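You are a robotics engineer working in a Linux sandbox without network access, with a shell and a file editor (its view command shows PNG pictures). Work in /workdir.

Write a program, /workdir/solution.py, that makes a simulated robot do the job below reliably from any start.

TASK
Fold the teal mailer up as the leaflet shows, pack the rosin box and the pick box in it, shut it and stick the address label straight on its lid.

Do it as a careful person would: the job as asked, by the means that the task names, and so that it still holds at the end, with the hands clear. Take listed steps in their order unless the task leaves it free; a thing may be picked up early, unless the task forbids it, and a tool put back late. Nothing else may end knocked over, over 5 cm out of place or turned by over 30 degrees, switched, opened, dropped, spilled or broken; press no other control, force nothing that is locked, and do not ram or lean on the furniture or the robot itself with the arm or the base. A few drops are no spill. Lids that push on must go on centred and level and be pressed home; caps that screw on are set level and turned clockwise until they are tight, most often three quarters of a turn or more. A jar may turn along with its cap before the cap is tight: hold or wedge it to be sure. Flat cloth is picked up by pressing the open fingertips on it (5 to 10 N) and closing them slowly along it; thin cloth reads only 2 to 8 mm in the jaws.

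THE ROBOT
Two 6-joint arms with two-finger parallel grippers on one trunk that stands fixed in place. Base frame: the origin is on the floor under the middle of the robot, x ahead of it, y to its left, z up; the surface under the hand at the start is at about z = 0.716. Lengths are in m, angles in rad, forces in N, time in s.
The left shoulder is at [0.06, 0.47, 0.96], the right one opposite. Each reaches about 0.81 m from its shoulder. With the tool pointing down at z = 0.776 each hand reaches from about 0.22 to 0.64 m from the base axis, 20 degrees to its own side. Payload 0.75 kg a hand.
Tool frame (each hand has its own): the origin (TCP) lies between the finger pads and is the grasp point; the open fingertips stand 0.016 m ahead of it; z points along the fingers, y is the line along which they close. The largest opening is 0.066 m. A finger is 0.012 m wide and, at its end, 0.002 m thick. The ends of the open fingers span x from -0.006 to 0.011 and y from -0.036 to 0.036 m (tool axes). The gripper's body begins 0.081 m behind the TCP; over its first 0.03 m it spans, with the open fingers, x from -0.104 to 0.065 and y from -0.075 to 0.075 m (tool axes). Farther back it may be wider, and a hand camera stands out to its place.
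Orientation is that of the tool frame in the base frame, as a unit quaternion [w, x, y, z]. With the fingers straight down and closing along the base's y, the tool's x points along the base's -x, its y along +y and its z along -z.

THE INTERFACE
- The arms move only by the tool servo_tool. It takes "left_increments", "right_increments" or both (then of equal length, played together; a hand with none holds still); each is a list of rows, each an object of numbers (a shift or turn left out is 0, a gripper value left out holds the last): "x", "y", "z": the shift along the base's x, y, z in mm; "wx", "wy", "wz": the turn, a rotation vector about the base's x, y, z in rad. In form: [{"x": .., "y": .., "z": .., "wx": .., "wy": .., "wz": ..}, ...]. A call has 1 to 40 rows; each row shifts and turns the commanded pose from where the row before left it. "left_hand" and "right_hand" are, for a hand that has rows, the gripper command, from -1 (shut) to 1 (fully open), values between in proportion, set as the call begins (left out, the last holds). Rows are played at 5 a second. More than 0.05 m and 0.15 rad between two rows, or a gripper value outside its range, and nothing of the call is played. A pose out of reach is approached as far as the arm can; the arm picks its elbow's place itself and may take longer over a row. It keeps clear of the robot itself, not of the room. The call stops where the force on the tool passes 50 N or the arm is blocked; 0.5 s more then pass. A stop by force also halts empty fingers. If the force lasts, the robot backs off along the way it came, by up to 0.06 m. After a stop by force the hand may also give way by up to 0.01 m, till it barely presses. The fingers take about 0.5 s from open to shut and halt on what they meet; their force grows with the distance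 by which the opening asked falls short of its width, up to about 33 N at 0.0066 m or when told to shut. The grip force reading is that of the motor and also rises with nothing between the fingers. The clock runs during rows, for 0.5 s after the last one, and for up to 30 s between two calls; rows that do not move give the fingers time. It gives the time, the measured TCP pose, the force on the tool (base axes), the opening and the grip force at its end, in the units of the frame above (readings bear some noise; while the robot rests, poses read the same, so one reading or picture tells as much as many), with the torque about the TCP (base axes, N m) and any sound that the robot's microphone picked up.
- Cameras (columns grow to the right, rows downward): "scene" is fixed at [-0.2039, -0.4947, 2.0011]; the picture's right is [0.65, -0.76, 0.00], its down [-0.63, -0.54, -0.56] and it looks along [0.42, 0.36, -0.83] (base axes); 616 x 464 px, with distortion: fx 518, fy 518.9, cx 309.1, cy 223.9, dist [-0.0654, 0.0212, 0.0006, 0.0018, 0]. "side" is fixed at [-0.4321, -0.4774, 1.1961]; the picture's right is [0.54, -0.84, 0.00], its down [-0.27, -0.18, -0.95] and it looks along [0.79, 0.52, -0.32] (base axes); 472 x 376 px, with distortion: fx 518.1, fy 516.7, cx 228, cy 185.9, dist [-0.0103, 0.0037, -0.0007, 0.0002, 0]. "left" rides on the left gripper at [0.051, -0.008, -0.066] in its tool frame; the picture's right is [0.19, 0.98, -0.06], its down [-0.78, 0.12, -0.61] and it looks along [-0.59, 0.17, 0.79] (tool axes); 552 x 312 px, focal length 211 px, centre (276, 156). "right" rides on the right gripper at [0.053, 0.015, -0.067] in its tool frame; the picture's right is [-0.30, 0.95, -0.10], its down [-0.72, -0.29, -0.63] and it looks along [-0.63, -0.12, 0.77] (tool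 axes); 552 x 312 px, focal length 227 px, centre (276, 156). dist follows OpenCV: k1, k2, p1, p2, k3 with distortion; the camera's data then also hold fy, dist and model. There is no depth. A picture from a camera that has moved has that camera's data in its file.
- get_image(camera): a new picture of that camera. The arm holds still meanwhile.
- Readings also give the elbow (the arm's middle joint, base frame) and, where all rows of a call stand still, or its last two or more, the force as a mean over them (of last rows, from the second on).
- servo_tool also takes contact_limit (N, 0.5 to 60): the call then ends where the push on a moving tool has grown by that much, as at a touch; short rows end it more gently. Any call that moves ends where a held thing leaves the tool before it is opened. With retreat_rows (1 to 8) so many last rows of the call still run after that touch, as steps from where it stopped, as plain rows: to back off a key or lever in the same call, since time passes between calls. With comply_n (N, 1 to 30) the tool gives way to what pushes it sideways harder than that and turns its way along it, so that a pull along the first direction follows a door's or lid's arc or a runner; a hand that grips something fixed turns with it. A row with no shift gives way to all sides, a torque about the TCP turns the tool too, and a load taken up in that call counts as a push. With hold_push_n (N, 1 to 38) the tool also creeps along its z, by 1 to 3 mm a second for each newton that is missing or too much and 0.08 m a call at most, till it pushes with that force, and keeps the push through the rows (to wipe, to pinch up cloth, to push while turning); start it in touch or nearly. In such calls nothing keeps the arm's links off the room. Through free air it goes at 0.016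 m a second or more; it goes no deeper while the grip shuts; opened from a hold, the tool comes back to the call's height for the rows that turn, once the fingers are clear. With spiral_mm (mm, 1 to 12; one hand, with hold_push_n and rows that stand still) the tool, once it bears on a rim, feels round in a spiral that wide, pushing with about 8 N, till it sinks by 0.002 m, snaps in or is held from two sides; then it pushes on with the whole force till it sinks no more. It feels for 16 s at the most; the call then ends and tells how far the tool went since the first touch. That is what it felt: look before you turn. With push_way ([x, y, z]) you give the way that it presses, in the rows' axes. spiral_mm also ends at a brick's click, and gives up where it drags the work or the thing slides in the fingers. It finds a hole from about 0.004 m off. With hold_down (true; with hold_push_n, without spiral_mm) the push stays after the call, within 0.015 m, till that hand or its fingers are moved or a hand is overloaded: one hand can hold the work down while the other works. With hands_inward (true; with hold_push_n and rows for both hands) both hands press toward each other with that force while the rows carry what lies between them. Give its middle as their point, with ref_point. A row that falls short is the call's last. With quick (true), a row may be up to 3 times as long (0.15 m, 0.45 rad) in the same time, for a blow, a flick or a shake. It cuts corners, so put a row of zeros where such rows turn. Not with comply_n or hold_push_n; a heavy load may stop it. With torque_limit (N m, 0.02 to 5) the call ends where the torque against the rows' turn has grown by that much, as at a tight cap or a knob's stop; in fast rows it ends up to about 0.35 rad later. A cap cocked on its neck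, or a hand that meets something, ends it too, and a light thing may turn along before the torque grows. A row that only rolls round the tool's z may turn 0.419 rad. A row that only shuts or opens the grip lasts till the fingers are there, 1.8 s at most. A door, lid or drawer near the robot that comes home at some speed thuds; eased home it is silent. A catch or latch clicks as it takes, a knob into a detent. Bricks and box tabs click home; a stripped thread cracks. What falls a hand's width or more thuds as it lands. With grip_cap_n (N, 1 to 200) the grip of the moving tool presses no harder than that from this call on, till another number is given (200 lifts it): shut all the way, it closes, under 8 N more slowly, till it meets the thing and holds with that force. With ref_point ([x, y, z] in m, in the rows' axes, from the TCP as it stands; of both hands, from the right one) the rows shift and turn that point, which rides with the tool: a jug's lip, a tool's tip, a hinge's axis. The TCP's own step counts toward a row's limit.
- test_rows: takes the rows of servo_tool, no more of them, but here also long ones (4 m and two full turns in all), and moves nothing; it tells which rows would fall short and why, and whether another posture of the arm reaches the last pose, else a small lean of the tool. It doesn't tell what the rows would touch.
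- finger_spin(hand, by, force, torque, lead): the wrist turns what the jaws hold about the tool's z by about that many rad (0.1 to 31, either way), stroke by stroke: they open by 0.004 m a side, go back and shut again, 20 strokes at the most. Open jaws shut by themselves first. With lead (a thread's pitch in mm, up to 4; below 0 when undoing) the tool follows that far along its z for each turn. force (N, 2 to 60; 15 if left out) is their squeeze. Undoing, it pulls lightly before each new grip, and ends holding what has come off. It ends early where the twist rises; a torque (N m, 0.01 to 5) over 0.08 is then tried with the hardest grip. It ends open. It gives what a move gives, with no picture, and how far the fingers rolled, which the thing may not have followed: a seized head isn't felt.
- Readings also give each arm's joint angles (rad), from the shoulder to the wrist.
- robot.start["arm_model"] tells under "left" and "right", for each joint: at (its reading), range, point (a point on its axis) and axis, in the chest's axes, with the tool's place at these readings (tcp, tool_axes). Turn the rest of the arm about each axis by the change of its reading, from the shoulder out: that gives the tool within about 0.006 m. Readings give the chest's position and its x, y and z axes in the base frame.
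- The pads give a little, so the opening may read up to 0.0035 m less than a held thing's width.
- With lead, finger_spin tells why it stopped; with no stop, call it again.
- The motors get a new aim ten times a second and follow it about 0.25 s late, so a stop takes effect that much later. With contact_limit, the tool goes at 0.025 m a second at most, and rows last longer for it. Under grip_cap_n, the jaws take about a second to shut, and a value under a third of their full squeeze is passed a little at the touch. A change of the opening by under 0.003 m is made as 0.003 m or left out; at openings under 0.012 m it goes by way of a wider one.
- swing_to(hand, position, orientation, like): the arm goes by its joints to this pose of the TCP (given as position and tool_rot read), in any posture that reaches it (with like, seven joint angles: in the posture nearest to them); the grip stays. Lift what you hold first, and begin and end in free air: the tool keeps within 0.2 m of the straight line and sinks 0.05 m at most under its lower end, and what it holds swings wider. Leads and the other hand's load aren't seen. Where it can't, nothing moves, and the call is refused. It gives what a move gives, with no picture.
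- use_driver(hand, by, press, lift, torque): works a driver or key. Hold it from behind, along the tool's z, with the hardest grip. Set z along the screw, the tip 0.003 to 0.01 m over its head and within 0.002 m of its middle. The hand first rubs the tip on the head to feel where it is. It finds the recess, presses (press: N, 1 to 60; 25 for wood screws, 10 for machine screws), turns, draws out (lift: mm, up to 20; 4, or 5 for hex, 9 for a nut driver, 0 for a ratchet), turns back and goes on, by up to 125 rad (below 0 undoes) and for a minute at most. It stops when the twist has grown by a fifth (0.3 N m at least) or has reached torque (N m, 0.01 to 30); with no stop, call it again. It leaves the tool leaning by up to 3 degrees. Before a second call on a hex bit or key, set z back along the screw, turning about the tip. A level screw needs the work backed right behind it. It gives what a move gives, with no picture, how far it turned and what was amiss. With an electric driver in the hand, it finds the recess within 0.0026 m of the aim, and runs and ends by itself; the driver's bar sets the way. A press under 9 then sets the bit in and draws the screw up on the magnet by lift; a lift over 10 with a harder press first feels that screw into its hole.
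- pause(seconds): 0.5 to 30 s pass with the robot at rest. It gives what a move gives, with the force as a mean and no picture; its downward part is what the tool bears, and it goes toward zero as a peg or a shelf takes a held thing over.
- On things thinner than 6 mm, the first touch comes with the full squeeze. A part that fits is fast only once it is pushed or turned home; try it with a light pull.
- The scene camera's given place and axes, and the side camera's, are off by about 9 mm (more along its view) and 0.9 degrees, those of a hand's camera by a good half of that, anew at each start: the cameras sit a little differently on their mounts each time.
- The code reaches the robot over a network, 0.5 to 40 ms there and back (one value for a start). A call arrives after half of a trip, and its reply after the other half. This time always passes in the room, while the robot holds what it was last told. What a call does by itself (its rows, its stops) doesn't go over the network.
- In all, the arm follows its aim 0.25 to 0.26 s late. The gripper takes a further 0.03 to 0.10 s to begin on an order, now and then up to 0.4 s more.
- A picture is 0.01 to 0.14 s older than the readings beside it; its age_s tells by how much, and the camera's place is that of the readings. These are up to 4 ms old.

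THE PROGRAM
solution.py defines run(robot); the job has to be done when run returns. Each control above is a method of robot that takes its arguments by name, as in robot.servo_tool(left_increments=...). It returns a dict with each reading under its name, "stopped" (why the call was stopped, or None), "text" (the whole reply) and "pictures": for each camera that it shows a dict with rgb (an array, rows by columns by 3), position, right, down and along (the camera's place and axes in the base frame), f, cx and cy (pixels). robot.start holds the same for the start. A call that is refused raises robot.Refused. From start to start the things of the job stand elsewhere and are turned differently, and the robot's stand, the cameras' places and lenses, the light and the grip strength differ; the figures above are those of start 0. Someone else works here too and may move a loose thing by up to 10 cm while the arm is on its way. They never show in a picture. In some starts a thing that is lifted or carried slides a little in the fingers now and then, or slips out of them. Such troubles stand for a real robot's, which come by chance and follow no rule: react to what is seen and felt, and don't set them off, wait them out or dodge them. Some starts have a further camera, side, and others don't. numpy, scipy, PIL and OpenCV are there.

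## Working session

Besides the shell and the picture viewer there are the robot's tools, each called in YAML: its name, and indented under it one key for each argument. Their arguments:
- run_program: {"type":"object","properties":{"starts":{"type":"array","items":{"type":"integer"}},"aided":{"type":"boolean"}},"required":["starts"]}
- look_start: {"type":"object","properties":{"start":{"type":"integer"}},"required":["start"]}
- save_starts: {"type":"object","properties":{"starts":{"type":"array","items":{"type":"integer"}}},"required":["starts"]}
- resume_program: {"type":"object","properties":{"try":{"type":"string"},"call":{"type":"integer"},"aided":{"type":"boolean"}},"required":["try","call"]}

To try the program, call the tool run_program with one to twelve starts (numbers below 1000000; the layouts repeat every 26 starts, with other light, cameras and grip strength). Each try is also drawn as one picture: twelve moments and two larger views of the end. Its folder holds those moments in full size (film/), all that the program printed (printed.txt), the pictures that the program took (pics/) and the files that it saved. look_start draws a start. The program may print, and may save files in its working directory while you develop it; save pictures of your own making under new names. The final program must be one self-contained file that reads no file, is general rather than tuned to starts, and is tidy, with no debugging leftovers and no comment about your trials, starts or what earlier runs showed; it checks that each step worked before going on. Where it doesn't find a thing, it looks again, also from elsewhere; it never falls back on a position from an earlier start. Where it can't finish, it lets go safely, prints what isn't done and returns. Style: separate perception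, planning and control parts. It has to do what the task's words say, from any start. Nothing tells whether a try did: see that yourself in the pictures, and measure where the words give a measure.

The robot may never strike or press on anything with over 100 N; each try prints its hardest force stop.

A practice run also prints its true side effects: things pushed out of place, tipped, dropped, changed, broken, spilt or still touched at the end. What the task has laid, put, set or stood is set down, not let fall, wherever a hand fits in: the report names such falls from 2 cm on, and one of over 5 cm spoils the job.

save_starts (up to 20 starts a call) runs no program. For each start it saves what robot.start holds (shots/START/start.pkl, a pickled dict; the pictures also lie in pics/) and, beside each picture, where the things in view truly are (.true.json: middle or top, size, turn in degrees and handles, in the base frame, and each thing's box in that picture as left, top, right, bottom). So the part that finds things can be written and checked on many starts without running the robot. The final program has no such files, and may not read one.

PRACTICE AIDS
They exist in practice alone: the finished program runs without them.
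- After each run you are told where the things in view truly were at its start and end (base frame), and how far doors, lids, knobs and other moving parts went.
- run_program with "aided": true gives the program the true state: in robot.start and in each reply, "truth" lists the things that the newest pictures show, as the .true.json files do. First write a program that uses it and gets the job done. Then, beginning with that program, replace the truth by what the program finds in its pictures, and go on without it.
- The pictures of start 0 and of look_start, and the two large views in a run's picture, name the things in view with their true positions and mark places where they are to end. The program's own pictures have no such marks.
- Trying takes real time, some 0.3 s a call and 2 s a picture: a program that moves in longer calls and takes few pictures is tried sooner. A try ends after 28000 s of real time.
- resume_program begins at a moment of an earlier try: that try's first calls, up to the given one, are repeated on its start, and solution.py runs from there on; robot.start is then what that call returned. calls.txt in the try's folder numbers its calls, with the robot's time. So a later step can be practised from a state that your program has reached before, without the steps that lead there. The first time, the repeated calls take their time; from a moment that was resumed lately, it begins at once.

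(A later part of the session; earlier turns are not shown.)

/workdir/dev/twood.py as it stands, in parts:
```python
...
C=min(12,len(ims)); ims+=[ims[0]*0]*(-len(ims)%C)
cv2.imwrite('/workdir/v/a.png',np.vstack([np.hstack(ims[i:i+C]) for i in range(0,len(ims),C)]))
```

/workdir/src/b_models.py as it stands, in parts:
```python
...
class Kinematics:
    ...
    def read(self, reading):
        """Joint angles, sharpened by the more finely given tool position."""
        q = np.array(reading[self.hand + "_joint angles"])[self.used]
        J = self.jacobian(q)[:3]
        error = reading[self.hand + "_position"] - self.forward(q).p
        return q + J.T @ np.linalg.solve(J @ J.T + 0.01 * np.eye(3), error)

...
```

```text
truly, at the end (base frame, m): address label middle [0.41, -0.002, 0.786], turned -81.0 degrees; label feeder middle [0.304, -0.262, 0.759], turned -125.0 degrees; teal mailer right wall top middle [0.423, -0.076, 0.786], turned to 93.3 degrees (shut 90.0, open 0.0); teal mailer left wall top middle [0.391, 0.101, 0.786], turned to 92.8 degrees (shut 90.0, open 0.0); teal mailer right outer wall middle [0.424, -0.08, 0.755], turned to 89.6 degrees (shut 90.0, open 0.0); teal mailer left outer wall middle [0.39, 0.104, 0.755], turned to 89.6 degrees (shut 90.0, open 0.0); teal mailer right inner wall middle [0.422, -0.073, 0.754], turned to 86.0 degrees (shut 90.0, open 0.0); teal mailer right lid wing middle [0.423, -0.067, 0.76], turned to 92.7 degrees (shut 90.0, open 0.0); teal mailer left inner wall middle [0.391, 0.097, 0.755], turned to 86.6 degrees (shut 90.0, open 0.0); teal mailer left lid wing middle [0.394, 0.093, 0.76], turned to 91.4 degrees (shut 90.0, open 0.0); teal mailer lid middle [0.407, 0.012, 0.783], turned to 91.5 degrees (shut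 90.0, open 0.0); teal mailer front wall middle [0.353, 0.003, 0.754], turned to 89.4 degrees (shut 90.0, open 0.0); teal mailer back wall middle [0.459, 0.022, 0.754], turned to 91.0 degrees (shut 90.0, open 0.0)
truly, parts that move: teal mailer left back ear turns from 90 (shut) to 0 (open) degrees: 0 at the start, -31.9 to 165.8 on the way, 89.7 at the end; teal mailer left lid wing turns from 90 (shut) to 0 (open) degrees: 0 at the start, -15.9 to 164.9 on the way, 91.4 at the end; teal mailer left inner wall turns from 90 (shut) to 0 (open) degrees: 0 at the start, -0.1 to 114.6 on the way, 86.6 at the end; teal mailer left wall top turns from 90 (shut) to 0 (open) degrees: 0 at the start, -0.4 to 95 on the way, 92.8 at the end; teal mailer left outer wall turns from 90 (shut) to 0 (open) degrees: -0 at the start, -0.1 to 90.8 on the way, 89.6 at the end; teal mailer right wall top turns from 90 (shut) to 0 (open) degrees: 0 at the start, -0.5 to 98 on the way, 93.3 at the end; teal mailer right outer wall turns from 90 (shut) to 0 (open) degrees: -0 at the start, -0.1 to 90.5 on the way, 89.6 at the end; teal mailer right inner wall turns from 90 (shut) to 0 (open) degrees: 0 at the start, -0.1 to 110.5 on the way, 86 at the end
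Done: the mailer is folded, packed, shut and labelled.

start 332: the program ran to its end; ended at 1298 s after 622 calls; force stops 0; side effects: none; picture: runs/120_start332/film.png
truly, at the start (base frame, m): teal mailer middle [0.281, -0.003, 0.715], turned -93.0 degrees; rosin box middle [0.225, 0.305, 0.725], turned -90.0 degrees; teal mailer inside top [0.285, -0.003, 0.716], turned -93.0 degrees; pick box middle [0.394, 0.264, 0.723], turned 140.0 degrees; address label middle [0.252, -0.345, 0.788], turned -70.0 degrees; teal mailer left inner wall middle [0.29, 0.191, 0.715], turned to 0.0 degrees (shut 90.0, open 0.0); teal mailer left back ear middle [0.371, 0.107, 0.715], turned to 0.0 degrees (shut 90.0, open 0.0); teal mailer left wall top middle [0.289, 0.157, 0.715], turned to 0.0 degrees (shut 90.0, open 0.0); teal mailer left lid wing middle [0.456, 0.095, 0.715], turned to 0.0 degrees (shut 90.0, open 0.0); teal mailer left outer wall middle [0.287, 0.122, 0.715], turned to -0.0 degrees (shut 90.0, open 0.0); mailer leaflet middle [0.588, 0.434, 0.846], turned -100.0 degrees; teal mailer right back ear middle [0.36, -0.12, 0.715], turned to 0.0 degrees (shut 90.0, open 0.0); teal mailer right outer wall middle [0.276, -0.127, 0.715], turned to -0.0 degrees (shut 90.0, open 0.0); teal mailer right wall top middle [0.274, -0.162, 0.715], turned to 0.0 degrees (shut 90.0, open 0.0); teal mailer back wall middle [0.367, -0.007, 0.715], turned to -0.0 degrees (shut 90.0, open 0.0); teal mailer right lid wing middle [0.446, -0.116, 0.715], turned to 0.0 degrees (shut 90.0, open 0.0)
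truly, at the end (base frame, m): address label middle [0.39, 0.007, 0.777], turned -81.0 degrees; label feeder middle [0.296, -0.329, 0.751], turned -68.0 degrees; teal mailer left wall top middle [0.375, 0.111, 0.778], turned to 93.1 degrees (shut 90.0, open 0.0); teal mailer right wall top middle [0.401, -0.068, 0.778], turned to 93.2 degrees (shut 90.0, open 0.0); teal mailer left outer wall middle [0.375, 0.114, 0.746], turned to 89.6 degrees (shut 90.0, open 0.0); teal mailer right outer wall middle [0.401, -0.071, 0.746], turned to 89.6 degrees (shut 90.0, open 0.0); teal mailer left inner wall middle [0.376, 0.107, 0.746], turned to 86.2 degrees (shut 90.0, open 0.0); teal mailer left lid wing middle [0.378, 0.102, 0.752], turned to 91.6 degrees (shut 90.0, open 0.0); teal mailer right inner wall middle [0.4, -0.064, 0.746], turned to 86.1 degrees (shut 90.0, open 0.0); teal mailer right lid wing middle [0.401, -0.058, 0.752], turned to 92.5 degrees (shut 90.0, open 0.0); teal mailer lid middle [0.388, 0.022, 0.775], turned to 91.5 degrees (shut 90.0, open 0.0); teal mailer front wall middle [0.334, 0.014, 0.746], turned to 89.4 degrees (shut 90.0, open 0.0); teal mailer back wall middle [0.441, 0.029, 0.746], turned to 91.0 degrees (shut 90.0, open 0.0); mailer leaflet middle [0.588, 0.434, 0.846], turned -100.0 degrees
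truly, parts that move: teal mailer left inner wall turns from 90 (shut) to 0 (open) degrees: 0 at the start, -0.1 to 119.3 on the way, 86.2 at the end; teal mailer left back ear turns from 90 (shut) to 0 (open) degrees: 0 at the start, -34.5 to 165.3 on the way, 89.9 at the end; teal mailer left wall top turns from 90 (shut) to 0 (open) degrees: 0 at the start, -0.5 to 95 on the way, 93.1 at the end; teal mailer left lid wing turns from 90 (shut) to 0 (open) degrees: 0 at the start, -14.8 to 164.1 on the way, 91.6 at the end; teal mailer left outer wall turns from 90 (shut) to 0 (open) degrees: -0 at the start, -0.1 to 90.8 on the way, 89.6 at the end; teal mailer right back ear turns from 90 (shut) to 0 (open) degrees: 0 at the start, -31.8 to 165.2 on the way, 89.5 at the end; teal mailer right outer wall turns from 90 (shut) to 0 (open) degrees: -0 at the start, -0.1 to 90.5 on the way, 89.6 at the end; teal mailer right wall top turns from 90 (shut) to 0 (open) degrees: 0 at the start, -0.2 to 94.9 on the way, 93.2 at the end
Done: the mailer is folded, packed, shut and labelled.

start 333: the program ran to its end; ended at 1355 s after 650 calls; force stops 0; side effects: none; picture: runs/120_start333/film.png
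truly, at the start (base frame, m): teal mailer middle [0.341, -0.023, 0.723], turned -113.0 degrees; rosin box middle [0.285, 0.331, 0.733], turned -63.0 degrees; teal mailer inside top [0.345, -0.025, 0.725], turned -113.0 degrees; pick box middle [0.403, 0.319, 0.732], turned 114.0 degrees; address label middle [0.353, -0.3, 0.797], turned -114.0 degrees; teal mailer back wall middle [0.42, -0.056, 0.723], turned to -0.0 degrees (shut 90.0, open 0.0); teal mailer right outer wall middle [0.293, -0.139, 0.723], turned to -0.0 degrees (shut 90.0, open 0.0); teal mailer right back ear middle [0.375, -0.161, 0.723], turned to 0.0 degrees (shut 90.0, open 0.0); teal mailer right wall top middle [0.28, -0.171, 0.723], turned to 0.0 degrees (shut 90.0, open 0.0); teal mailer front wall middle [0.263, 0.01, 0.723], turned to 0.0 degrees (shut 90.0, open 0.0); teal mailer right front ear middle [0.22, -0.096, 0.723], turned to -0.0 degrees (shut 90.0, open 0.0); teal mailer right inner wall middle [0.266, -0.202, 0.723], turned to 0.0 degrees (shut 90.0, open 0.0); teal mailer lid middle [0.498, -0.089, 0.723], turned to -0.0 degrees (shut 90.0, open 0.0); teal mailer right lid wing middle [0.457, -0.186, 0.723], turned to 0.0 degrees (shut 90.0, open 0.0); teal mailer left back ear middle [0.463, 0.049, 0.723], turned to 0.0 degrees (shut 90.0, open 0.0); teal mailer left outer wall middle [0.39, 0.092, 0.723], turned to -0.0 degrees (shut 90.0, open 0.0)
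truly, at the end (base frame, m): address label middle [0.381, 0.029, 0.785], turned -87.0 degrees; teal mailer left wall top middle [0.382, 0.139, 0.786], turned to 93.1 degrees (shut 90.0, open 0.0); teal mailer right wall top middle [0.384, -0.042, 0.786], turned to 93.2 degrees (shut 90.0, open 0.0); teal mailer left outer wall middle [0.382, 0.142, 0.755], turned to 89.6 degrees (shut 90.0, open 0.0); teal mailer right outer wall middle [0.384, -0.045, 0.755], turned to 89.6 degrees (shut 90.0, open 0.0); label feeder middle [0.39, -0.316, 0.759], turned -114.0 degrees; teal mailer left inner wall middle [0.382, 0.135, 0.755], turned to 86.2 degrees (shut 90.0, open 0.0); teal mailer right inner wall middle [0.383, -0.038, 0.755], turned to 86.2 degrees (shut 90.0, open 0.0); teal mailer left lid wing middle [0.383, 0.13, 0.761], turned to 92.0 degrees (shut 90.0, open 0.0); teal mailer right lid wing middle [0.385, -0.033, 0.761], turned to 92.1 degrees (shut 90.0, open 0.0); teal mailer lid middle [0.383, 0.048, 0.784], turned to 91.5 degrees (shut 90.0, open 0.0); teal mailer front wall middle [0.328, 0.048, 0.754], turned to 89.4 degrees (shut 90.0, open 0.0); teal mailer back wall middle [0.436, 0.049, 0.755], turned to 91.0 degrees (shut 90.0, open 0.0); mailer leaflet middle [0.622, 0.51, 0.854], turned -86.0 degrees
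truly, parts that move: teal mailer back wall turns from 90 (shut) to 0 (open) degrees: -0 at the start, -0 to 149.3 on the way, 91 at the end; teal mailer right outer wall turns from 90 (shut) to 0 (open) degrees: -0 at the start, -0.1 to 90.4 on the way, 89.6 at the end; teal mailer right back ear turns from 90 (shut) to 0 (open) degrees: 0 at the start, -30.7 to 168.8 on the way, 89.5 at the end; teal mailer right wall top turns from 90 (shut) to 0 (open) degrees: 0 at the start, -0.4 to 98.2 on the way, 93.2 at the end; teal mailer front wall turns from 90 (shut) to 0 (open) degrees: 0 at the start, 0 to 150.5 on the way, 89.4 at the end; teal mailer right front ear turns from 90 (shut) to 0 (open) degrees: -0 at the start, -36.6 to 165 on the way, 89.5 at the end; teal mailer right inner wall turns from 90 (shut) to 0 (open) degrees: 0 at the start, 0 to 118.4 on the way, 86.2 at the end; teal mailer lid turns from 90 (shut) to 0 (open) degrees: -0 at the start, -4 to 91.5 on the way, 91.5 at the end
Done: the mailer is folded, packed, shut and labelled.

start 337: the program ran to its end; ended at 1462 s after 679 calls; force stops 0; side effects: none; picture: runs/120_start337/film.png
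truly, at the start (base frame, m): teal mailer middle [0.351, -0.016, 0.716], turned -36.0 degrees; rosin box middle [0.267, 0.299, 0.725], turned -73.0 degrees; teal mailer inside top [0.354, -0.013, 0.718], turned -36.0 degrees; pick box middle [0.34, 0.33, 0.725], turned 111.0 degrees; address label middle [0.436, -0.295, 0.79], turned -82.0 degrees; teal mailer left lid wing middle [0.366, 0.183, 0.716], turned to 0.0 degrees (shut 90.0, open 0.0); teal mailer tuck flap middle [0.498, 0.186, 0.716], turned to -0.0 degrees (shut 90.0, open 0.0); teal mailer lid middle [0.451, 0.121, 0.716], turned to -0.0 degrees (shut 90.0, open 0.0); teal mailer left back ear middle [0.309, 0.119, 0.716], turned to 0.0 degrees (shut 90.0, open 0.0); teal mailer front wall middle [0.301, -0.085, 0.716], turned to 0.0 degrees (shut 90.0, open 0.0); teal mailer back wall middle [0.402, 0.053, 0.716], turned to -0.0 degrees (shut 90.0, open 0.0); teal mailer left front ear middle [0.21, -0.017, 0.716], turned to -0.0 degrees (shut 90.0, open 0.0); teal mailer left outer wall middle [0.25, 0.058, 0.716], turned to -0.0 degrees (shut 90.0, open 0.0); teal mailer right front ear middle [0.394, -0.151, 0.716], turned to -0.0 degrees (shut 90.0, open 0.0); teal mailer left wall top middle [0.222, 0.078, 0.716], turned to 0.0 degrees (shut 90.0, open 0.0); teal mailer right lid wing middle [0.536, 0.059, 0.716], turned to 0.0 degrees (shut 90.0, open 0.0)
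truly, at the end (base frame, m): address label middle [0.363, -0.014, 0.78], turned -87.0 degrees; teal mailer left wall top middle [0.357, 0.095, 0.779], turned to 93.4 degrees (shut 90.0, open 0.0); teal mailer right wall top middle [0.364, -0.086, 0.779], turned to 93.2 degrees (shut 90.0, open 0.0); teal mailer left outer wall middle [0.357, 0.098, 0.748], turned to 89.6 degrees (shut 90.0, open 0.0); teal mailer right outer wall middle [0.364, -0.089, 0.748], turned to 89.6 degrees (shut 90.0, open 0.0); teal mailer left inner wall middle [0.357, 0.091, 0.748], turned to 85.9 degrees (shut 90.0, open 0.0); teal mailer left lid wing middle [0.359, 0.085, 0.754], turned to 92.5 degrees (shut 90.0, open 0.0); teal mailer right inner wall middle [0.364, -0.082, 0.748], turned to 86.1 degrees (shut 90.0, open 0.0); teal mailer right lid wing middle [0.365, -0.077, 0.754], turned to 91.8 degrees (shut 90.0, open 0.0); label feeder middle [0.476, -0.289, 0.752], turned -82.0 degrees; teal mailer lid middle [0.361, 0.004, 0.777], turned to 91.5 degrees (shut 90.0, open 0.0); teal mailer front wall middle [0.306, 0.002, 0.748], turned to 89.4 degrees (shut 90.0, open 0.0); mailer leaflet middle [0.503, 0.537, 0.848], turned -92.0 degrees
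truly, parts that move: teal mailer left lid wing turns from 90 (shut) to 0 (open) degrees: 0 at the start, -15.7 to 165.9 on the way, 92.5 at the end; teal mailer tuck flap turns from 90 (shut) to 0 (open) degrees: -0 at the start, -0 to 125.5 on the way, 88.1 at the end; teal mailer lid turns from 90 (shut) to 0 (open) degrees: -0 at the start, -4 to 91.5 on the way, 91.5 at the end; teal mailer left back ear turns from 90 (shut) to 0 (open) degrees: 0 at the start, -33 to 166.3 on the way, 89.8 at the end; teal mailer front wall turns from 90 (shut) to 0 (open) degrees: 0 at the start, 0 to 149.7 on the way, 89.4 at the end; teal mailer back wall turns from 90 (shut) to 0 (open) degrees: -0 at the start, -0 to 149.3 on the way, 91 at the end; teal mailer left front ear turns from 90 (shut) to 0 (open) degrees: -0 at the start, -32.8 to 167.3 on the way, 89.5 at the end; teal mailer left outer wall turns from 90 (shut) to 0 (open) degrees: -0 at the start, -0.1 to 91.6 on the way, 89.6 at the end
Done: the mailer is folded, packed, shut and labelled.
```

```bash
cd /workdir && R=$(ls runs | tail -1 | cut -c1-3); for d in runs/${R}_*; do echo "== $d"; cut -c1-200 $d/printed.txt; done
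```

```text
== runs/120_start314
Done: the mailer is folded, packed, shut and labelled.
== runs/120_start315
A try to raise the back wall went wrong: the back crease is at 0 degrees.
Done: the mailer is folded, packed, shut and labelled.
== runs/120_start318
A try to shut the lid went wrong: the lid crease is at 83 degrees.
Done: the mailer is folded, packed, shut and labelled.
== runs/120_start319
Done: the mailer is folded, packed, shut and labelled.
== runs/120_start322
A try to raise the back wall went wrong: the back crease is at -1 degrees.
Done: the mailer is folded, packed, shut and labelled.
== runs/120_start324
Done: the mailer is folded, packed, shut and labelled.
== runs/120_start325
A try to fold the right ears in went wrong: the right front ear crease is at 52 degrees.
Done: the mailer is folded, packed, shut and labelled.
== runs/120_start326
Done: the mailer is folded, packed, shut and labelled.
== runs/120_start331
Done: the mailer is folded, packed, shut and labelled.
== runs/120_start332
Done: the mailer is folded, packed, shut and labelled.
== runs/120_start333
Done: the mailer is folded, packed, shut and labelled.
== runs/120_start337
Done: the mailer is folded, packed, shut and labelled.
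```

```bash
cd /workdir && cp solution.py /tmp/solution_run120.py && cp -r src /tmp/src_bak14; ls runs/120_start322 runs/120_start322/film; ls runs/120_start322/pics | grep png | tail -70 | tr '\n' ' '; sed -n 1,5p runs/120_start322/calls.txt | cut -c1-200; cat dev/mont.py
```

```text
runs/120_start322:
calls.txt
film
film.png
pics
printed.txt
solution.py

runs/120_start322/film:
00_0s.png
01_116s.png
02_245s.png
03_480s.png
04_620s.png
05_773s.png
06_946s.png
07_1065s.png
08_1158s.png
09_1261s.png
10_1351s.png
11_1433s.png
551_left.png 557_scene.png 558_side.png 559_right.png 567_left.png 570_scene.png 571_side.png 572_left.png 573_right.png 578_scene.png 579_side.png 580_right.png 591_scene.png 592_side.png 593_left.png 594_right.png 599_scene.png 600_side.png 601_right.png 612_scene.png 613_side.png 614_left.png 615_right.png 622_scene.png 623_side.png 624_left.png 625_right.png 630_scene.png 631_side.png 632_left.png 643_scene.png 644_side.png 645_left.png 646_right.png 651_scene.png 652_side.png 653_left.png 671_scene.png 672_side.png 673_left.png 674_right.png 676_right.png 678_right.png 680_scene.png 681_side.png 682_left.png 683_right.png 685_right.png 687_right.png 695_scene.png 696_side.png 697_left.png 701_left.png 703_left.png 705_left.png 707_left.png 717_scene.png 718_side.png 719_left.png 720_right.png 722_left.png 729_scene.png 730_side.png 731_left.png 732_right.png 734_left.png 736_scene.png 737_side.png 738_left.png 739_right.png 1 4.0 s servo_tool
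2 4.0 s get_image
3 4.1 s get_image
4 4.1 s get_image
5 4.1 s get_image
import sys,cv2,numpy as np,glob
# usage: mont.py out cols scale [rot] files...
def mont(out,cols,scale,files,rot=False):
    ims=[]
    for f in files:
        im=cv2.imread(f) if isinstance(f,str) else f
        if rot: im=im[::-1,::-1].copy()
        im=cv2.resize(im,None,fx=scale,fy=scale,interpolation=cv2.INTER_CUBIC if scale>1 else cv2.INTER_AREA)
        if isinstance(f,str): cv2.putText(im,f.split('/')[-1][:-4],(3,14),0,0.5,(0,255,255),1)
        ims.append(im)
    H=max(i.shape[0] for i in ims);W=max(i.shape[1] for i in ims)
    rows=(len(ims)+cols-1)//cols
    o=np.zeros((rows*H,cols*W,3),np.uint8)
    for k,i in enumerate(ims): o[k//cols*H:k//cols*H+i.shape[0],k%cols*W:k%cols*W+i.shape[1]]=i
    cv2.imwrite(out,o)
if __name__=='__main__':
    a=sys.argv[1:]; rot=a[3]=='rot'
    mont(a[0],int(a[1]),float(a[2]),a[4:] if rot else a[3:],rot)
```

View /workdir/runs/120_start322/film.png

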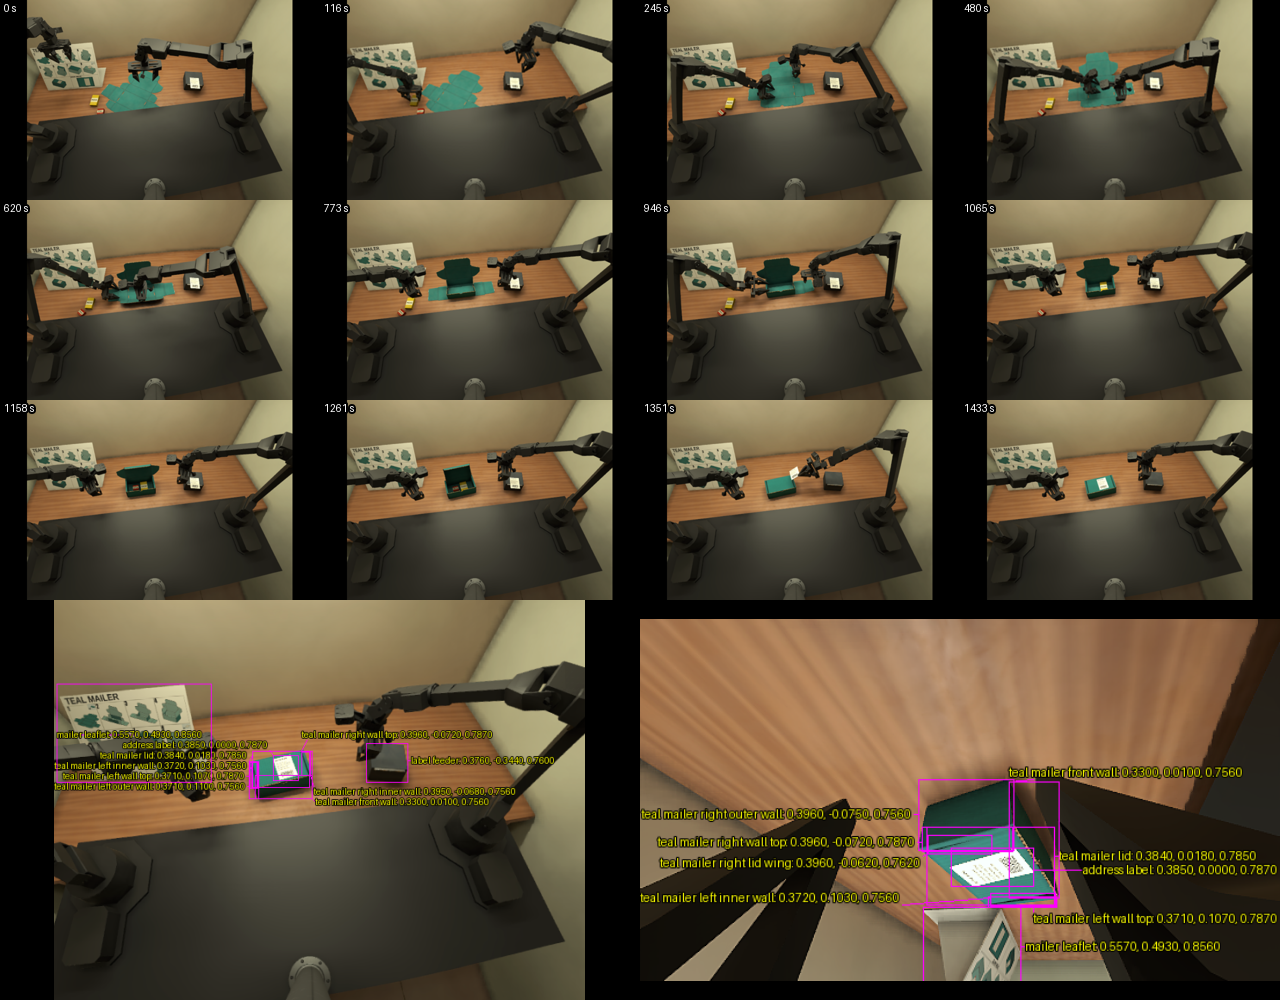

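```bash
cd /workdir && cat > dev/ends.py <<'E'
# packed state and last label view of each try of a batch (tidy build)
import sys,glob,cv2,numpy as np,re
ims=[]
for d in sorted(glob.glob(f'/workdir/runs/{sys.argv[1]}_*')):
    P=sorted(glob.glob(d+'/pics/*.png'),key=lambda f:int(re.search(r'(\d+)_\w+.png',f)[1]))
    N=[int(re.search(r'(\d+)_\w+.png',f)[1]) for f in P]
    lone=[f for f,n in zip(P,N) if n-1 not in N and n+1 not in N and ('left' in f or 'right' in f)]
    lab=cv2.imread(lone[-1])[::-1,::-1]
    fr=cv2.imread(sorted(glob.glob(d+'/film/*.png'))[8]); h,w=fr.shape[:2]
    t=cv2.blur(((fr[...,1].astype(int)-fr[...,2])>18).astype('f4'),(45,45)); t[:,:w//3]=0; y,x=np.unravel_index(t.argmax(),t.shape)
    x=np.clip(x,80,w-80); y=np.clip(y,70,h-70)
    im=np.hstack([cv2.resize(fr[y-70:y+70,x-80:x+80],(250,220),interpolation=cv2.INTER_CUBIC),cv2.resize(lab[:,90:460],(260,220),interpolation=cv2.INTER_AREA)])
    cv2.putText(im,d.split('start')[1],(3,16),0,.6,(0,255,255),2); ims.append(im)
ims+=[ims[0]*0]*(-len(ims)%3)
cv2.imwrite('/workdir/v/a.png',np.vstack([np.hstack(ims[i:i+3]) for i in range(0,len(ims),3)]))
E
python3 dev/ends.py 120; cat dev/lab2.py; python3 dev/lab2.py 117; python3 dev/lab2.py 110
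```

```text
import re,sys,glob,numpy as np
for d in sorted(glob.glob('runs/*_start*')):
    if int(d[5:8])<int(sys.argv[1]): continue
    try: L=open(d+'/log.txt').read().split('\n')
    except: continue
    i=[k for k,l in enumerate(L) if l.startswith('#') and 'lay_label' in l]
    if not i: continue
    m=a=None; out=[]; tacked=False
    for k,l in enumerate(L):
        r=re.search(r' M(\d+),(-?\d+),\d+/(-?\d+)',l)
        if r and (k<=i[0] or not m): m=int(r[3])
        r=re.search(r' A(\d+),(-?\d+),(\d+)/(-?\d+)(?:/t(\d+))?',l)
        if r: a=r
        if k>i[0] and m:
            if 'note feeder' in l: out=[l.split('err')[-1]]
            elif r and not tacked: out.append(f"{(int(r[4])-m+90)%180-90}t{r[5] or 0}")
            if re.search(r' w(40|39)\.',l) and len(out)>3 and not tacked: tacked=True
    if a and m: print(d[5:].replace('_start',':'),L[i[0]].split()[-1][0],*out,'|',(int(a[4])-m+90)%180-90)
117:260 r  0,0,-1/0 0t0 -2t46 -4t31 -4t14 -4t15 2t14 1t8 | 2
117:261 r  -2,1,2/0 -19t0 -22t46 -4t30 -4t31 -4t14 -4t14 -4t14 -4t14 -4t14 2t13 1t7 | 2
117:264 r  -3,0,2/-0 31t0 33t27 4t33 3t33 1t15 1t15 1t15 3t15 3t15 2t15 1t2 | 1
117:265 r  3,1,4/0 7t0 5t46 -4t31 -4t14 -4t14 -4t14 2t15 2t5 2t4 | 2
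117:268 r  0,-4,-1/0 9t0 11t34 1t32 0t15 0t15 1t15 3t15 2t14 1t8 | 2
117:269 r  2,3,3/0 0t0 2t27 3t31 2t32 0t14 0t14 0t14 2t14 1t2 | 1
117:275 r  -1,2,0/-0 29t0 31t26 3t31 2t31 0t13 0t13 2t13 0t5 | 0
117:277 r  -3,2,-1/0 -15t0 -17t46 -3t31 -4t31 -4t14 -4t14 2t14 0t14 0t8 0t7 | 0
117:283 l  2,2,0/-0 -27t0 -32t51 0t33 0t32 2t15 2t15 2t15 -1t15 0t2 | 0
110:201 l  -3,3,2/-1 -45t0 -48t26 -2t33 -3t32 -1t14 -1t14 -1t14 0t2 | 0
110:203 r  3,-2,1/1 -22t0 -25t46 -2t31 -2t31 -2t14 -2t14 2t14 2t8 2t8 | 2
110:210 r  1,5,0/-1 17t0 16t46 -1t31 -1t31 -2t14 -2t14 3t14 4t14 3t4 3t4 | 3
110:211 r  -3,1,-1/0 -5t44 -8t46 -3t31 -3t31 -3t14 -2t13 -2t14 2t14 1t9 1t9 | 3
110:214 r  0,4,4/-0 29t0 30t27 2t32 2t32 0t14 0t15 1t14 1t2 | 1
110:215 r  2,1,0/-1 -8t0 -6t26 2t32 2t32 0t13 0t13 -1t13 1t13 1t14 1t13 -2t2 -1t2 | -1
110:218 r  1,-1,0/1 -18t0 -17t33 0t31 0t31 -2t13 -2t13 -1t13 2t13 2t13 2t5 | 3
110:220 r  -3,-2,5/-0 15t0 17t27 3t32 2t32 0t14 0t15 0t15 1t15 0t2 | 0
110:221 r  7,-3,0/0 -12t0 -11t27 2t32 0t14 -1t15 1t14 0t2 1t2 | 2
110:222 r  3,-3,1/-0 -1t0 -2t46 -1t31 -1t31 -2t14 -1t14 -2t14 1t15 2t14 0t9 | 1
117:260 r  0,0,-1/0 0t0 -2t46 -4t31 -4t14 -4t15 2t14 1t8 | 2
117:261 r  -2,1,2/0 -19t0 -22t46 -4t30 -4t31 -4t14 -4t14 -4t14 -4t14 -4t14 2t13 1t7 | 2
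117:264 r  -3,0,2/-0 31t0 33t27 4t33 3t33 1t15 1t15 1t15 3t15 3t15 2t15 1t2 | 1
117:265 r  3,1,4/0 7t0 5t46 -4t31 -4t14 -4t14 -4t14 2t15 2t5 2t4 | 2
117:268 r  0,-4,-1/0 9t0 11t34 1t32 0t15 0t15 1t15 3t15 2t14 1t8 | 2
117:269 r  2,3,3/0 0t0 2t27 3t31 2t32 0t14 0t14 0t14 2t14 1t2 | 1
117:275 r  -1,2,0/-0 29t0 31t26 3t31 2t31 0t13 0t13 2t13 0t5 | 0
117:277 r  -3,2,-1/0 -15t0 -17t46 -3t31 -4t31 -4t14 -4t14 2t14 0t14 0t8 0t7 | 0
117:283 l  2,2,0/-0 -27t0 -32t51 0t33 0t32 2t15 2t15 2t15 -1t15 0t2 | 0
```

View /workdir/v/a.png

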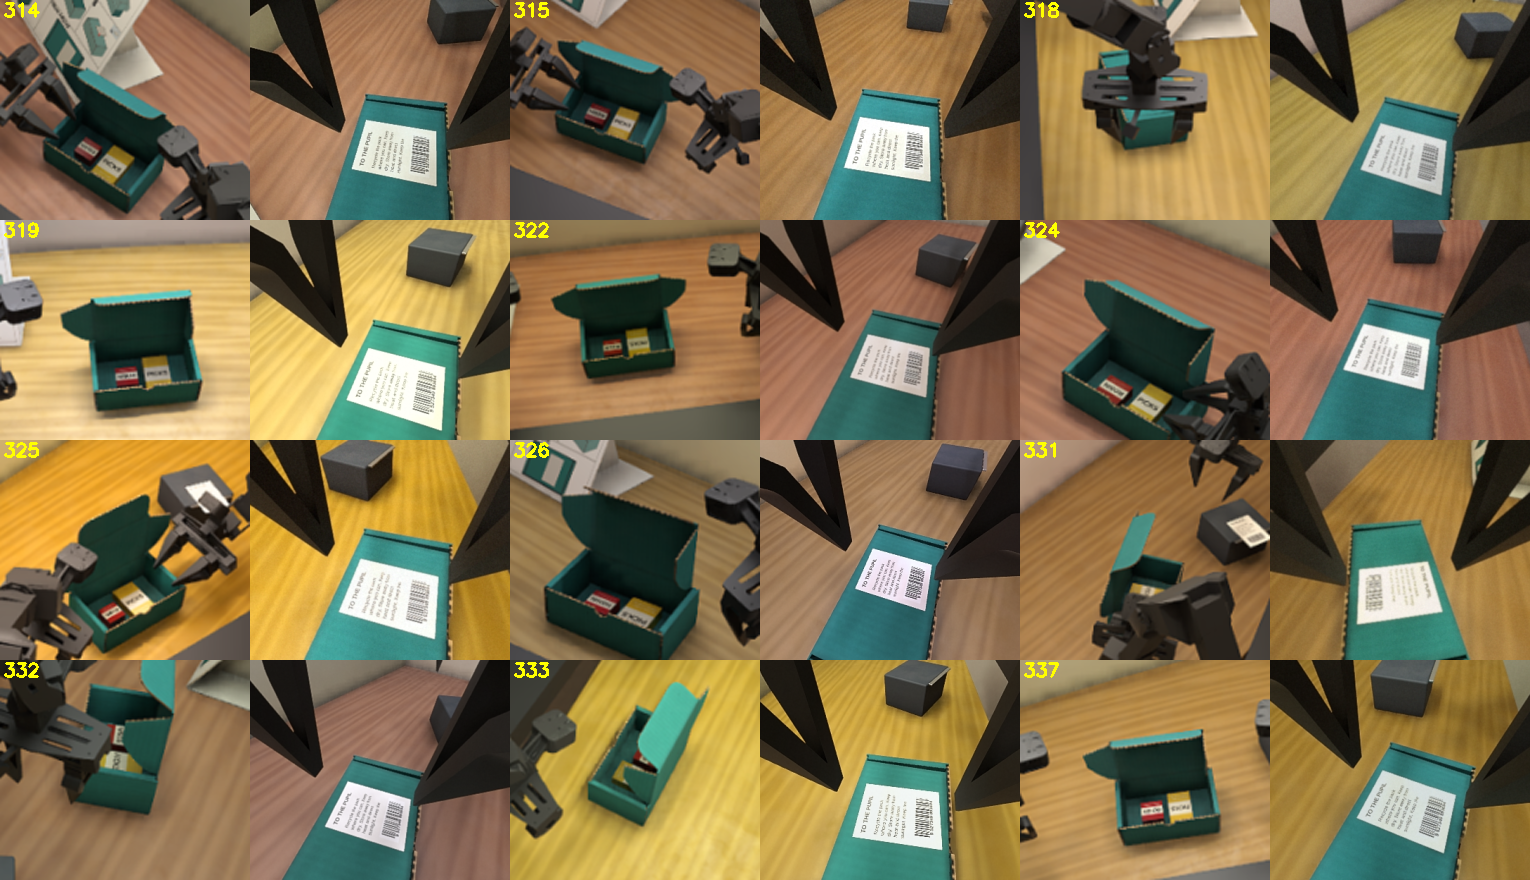

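```bash
cd /workdir && cat > dev/packed.py <<'E'
# for each try: the hand picture that shows most red and yellow enclosed by teal
import sys,glob,cv2,numpy as np,re
ims=[]
for d in sorted(glob.glob(f'/workdir/runs/{sys.argv[1]}_*')):
    if sys.argv[2:] and d.split('start')[1] not in sys.argv[2:]: continue
    P=sorted(glob.glob(d+'/pics/*.png'),key=lambda f:int(re.search(r'(\d+)_\w+.png',f)[1]))
    N=[int(re.search(r'(\d+)_\w+.png',f)[1]) for f in P]
    lone=[f for f,n in zip(P,N) if n-1 not in N and n+1 not in N and n>N[-1]*.55 and re.search('left|right',f)]
    def score(f):
        im=cv2.imread(f).astype(int); teal=(im[...,1]-im[...,2]>12).astype('f4'); red=(im[...,2]>2.0*im[...,1])&(im[...,2]>45)
        return (red*(cv2.blur(teal,(61,61))>.4)).sum()
    f=max(lone,key=score); im=np.ascontiguousarray(cv2.imread(f)[::-1,::-1][:,90:460]); cv2.putText(im,d.split('start')[1]+' '+f.split('/')[-1][:-4],(3,16),0,.6,(0,255,255),2); ims.append(im)
C=min(4,len(ims)); ims+=[ims[0]*0]*(-len(ims)%C)
cv2.imwrite('/workdir/v/a.png',np.vstack([np.hstack(ims[i:i+C]) for i in range(0,len(ims),C)]))
E
python3 dev/packed.py 120 318 331 333
cat > /tmp/t.py <<'E'
import re,glob,numpy as np
for d in sorted(glob.glob('runs/*_start*')):
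    if int(d[5:8])<98: continue
    try: L=open(d+'/log.txt').read().split('\n')
    except: continue
    idx=[k for k,l in enumerate(L) if l.startswith('#') and 'nudge_feeder' in l]
    if not idx: continue
    end=next((k for k,l in enumerate(L) if k>idx[-1] and l.startswith('#') and 'lay_label' in l),len(L))
    def at(k):
        for l in L[:k][::-1]:
            r=re.search(r' A(\d+),(-?\d+),(\d+)/(-?\d+)',l)
            if r: a=np.radians(int(r[4])+90); return np.array([int(r[1])+40*np.cos(a),int(r[2])+40*np.sin(a),int(r[4])])
    p=[at(k) for k in idx+[end]]
    if p[0] is None: continue
    print(d[5:],int(d.split('start')[1])%26,p[0].round(),*[f'{np.linalg.norm((q-p[0])[:2]):.0f}mm/{q[2]-p[0][2]:.0f}' for q in p[1:]])
E
python3 /tmp/t.py; grep -n "FEEDER" src/b_models.py
```

```text
101_start54 2 [ 274. -381.  -88.] 31mm/14
101_start55 3 [ 309. -480. -111.] 40mm/16
101_start57 5 [ 288. -439.  -95.] 33mm/14
101_start66 14 [ 316. -356. -104.] 25mm/13
101_start72 20 [ 290. -331.  -70.] 5mm/3
105_start80 2 [ 274. -381.  -88.] 29mm/13
105_start96 18 [ 310. -318.  -83.] 14mm/6
110_start210 2 [ 274. -381.  -88.] 35mm/15
110_start211 3 [ 309. -480. -111.] 41mm/16
110_start222 14 [ 316. -356. -104.] 31mm/13
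117_start260 0 [ 327. -426. -102.] 23mm/10
117_start265 5 [ 288. -439.  -95.] 35mm/14
187:FEEDER = (0.120, 0.118, 0.075)
188:LABEL_ON_FEEDER = Pose([0, -0.040, FEEDER[2]])
```

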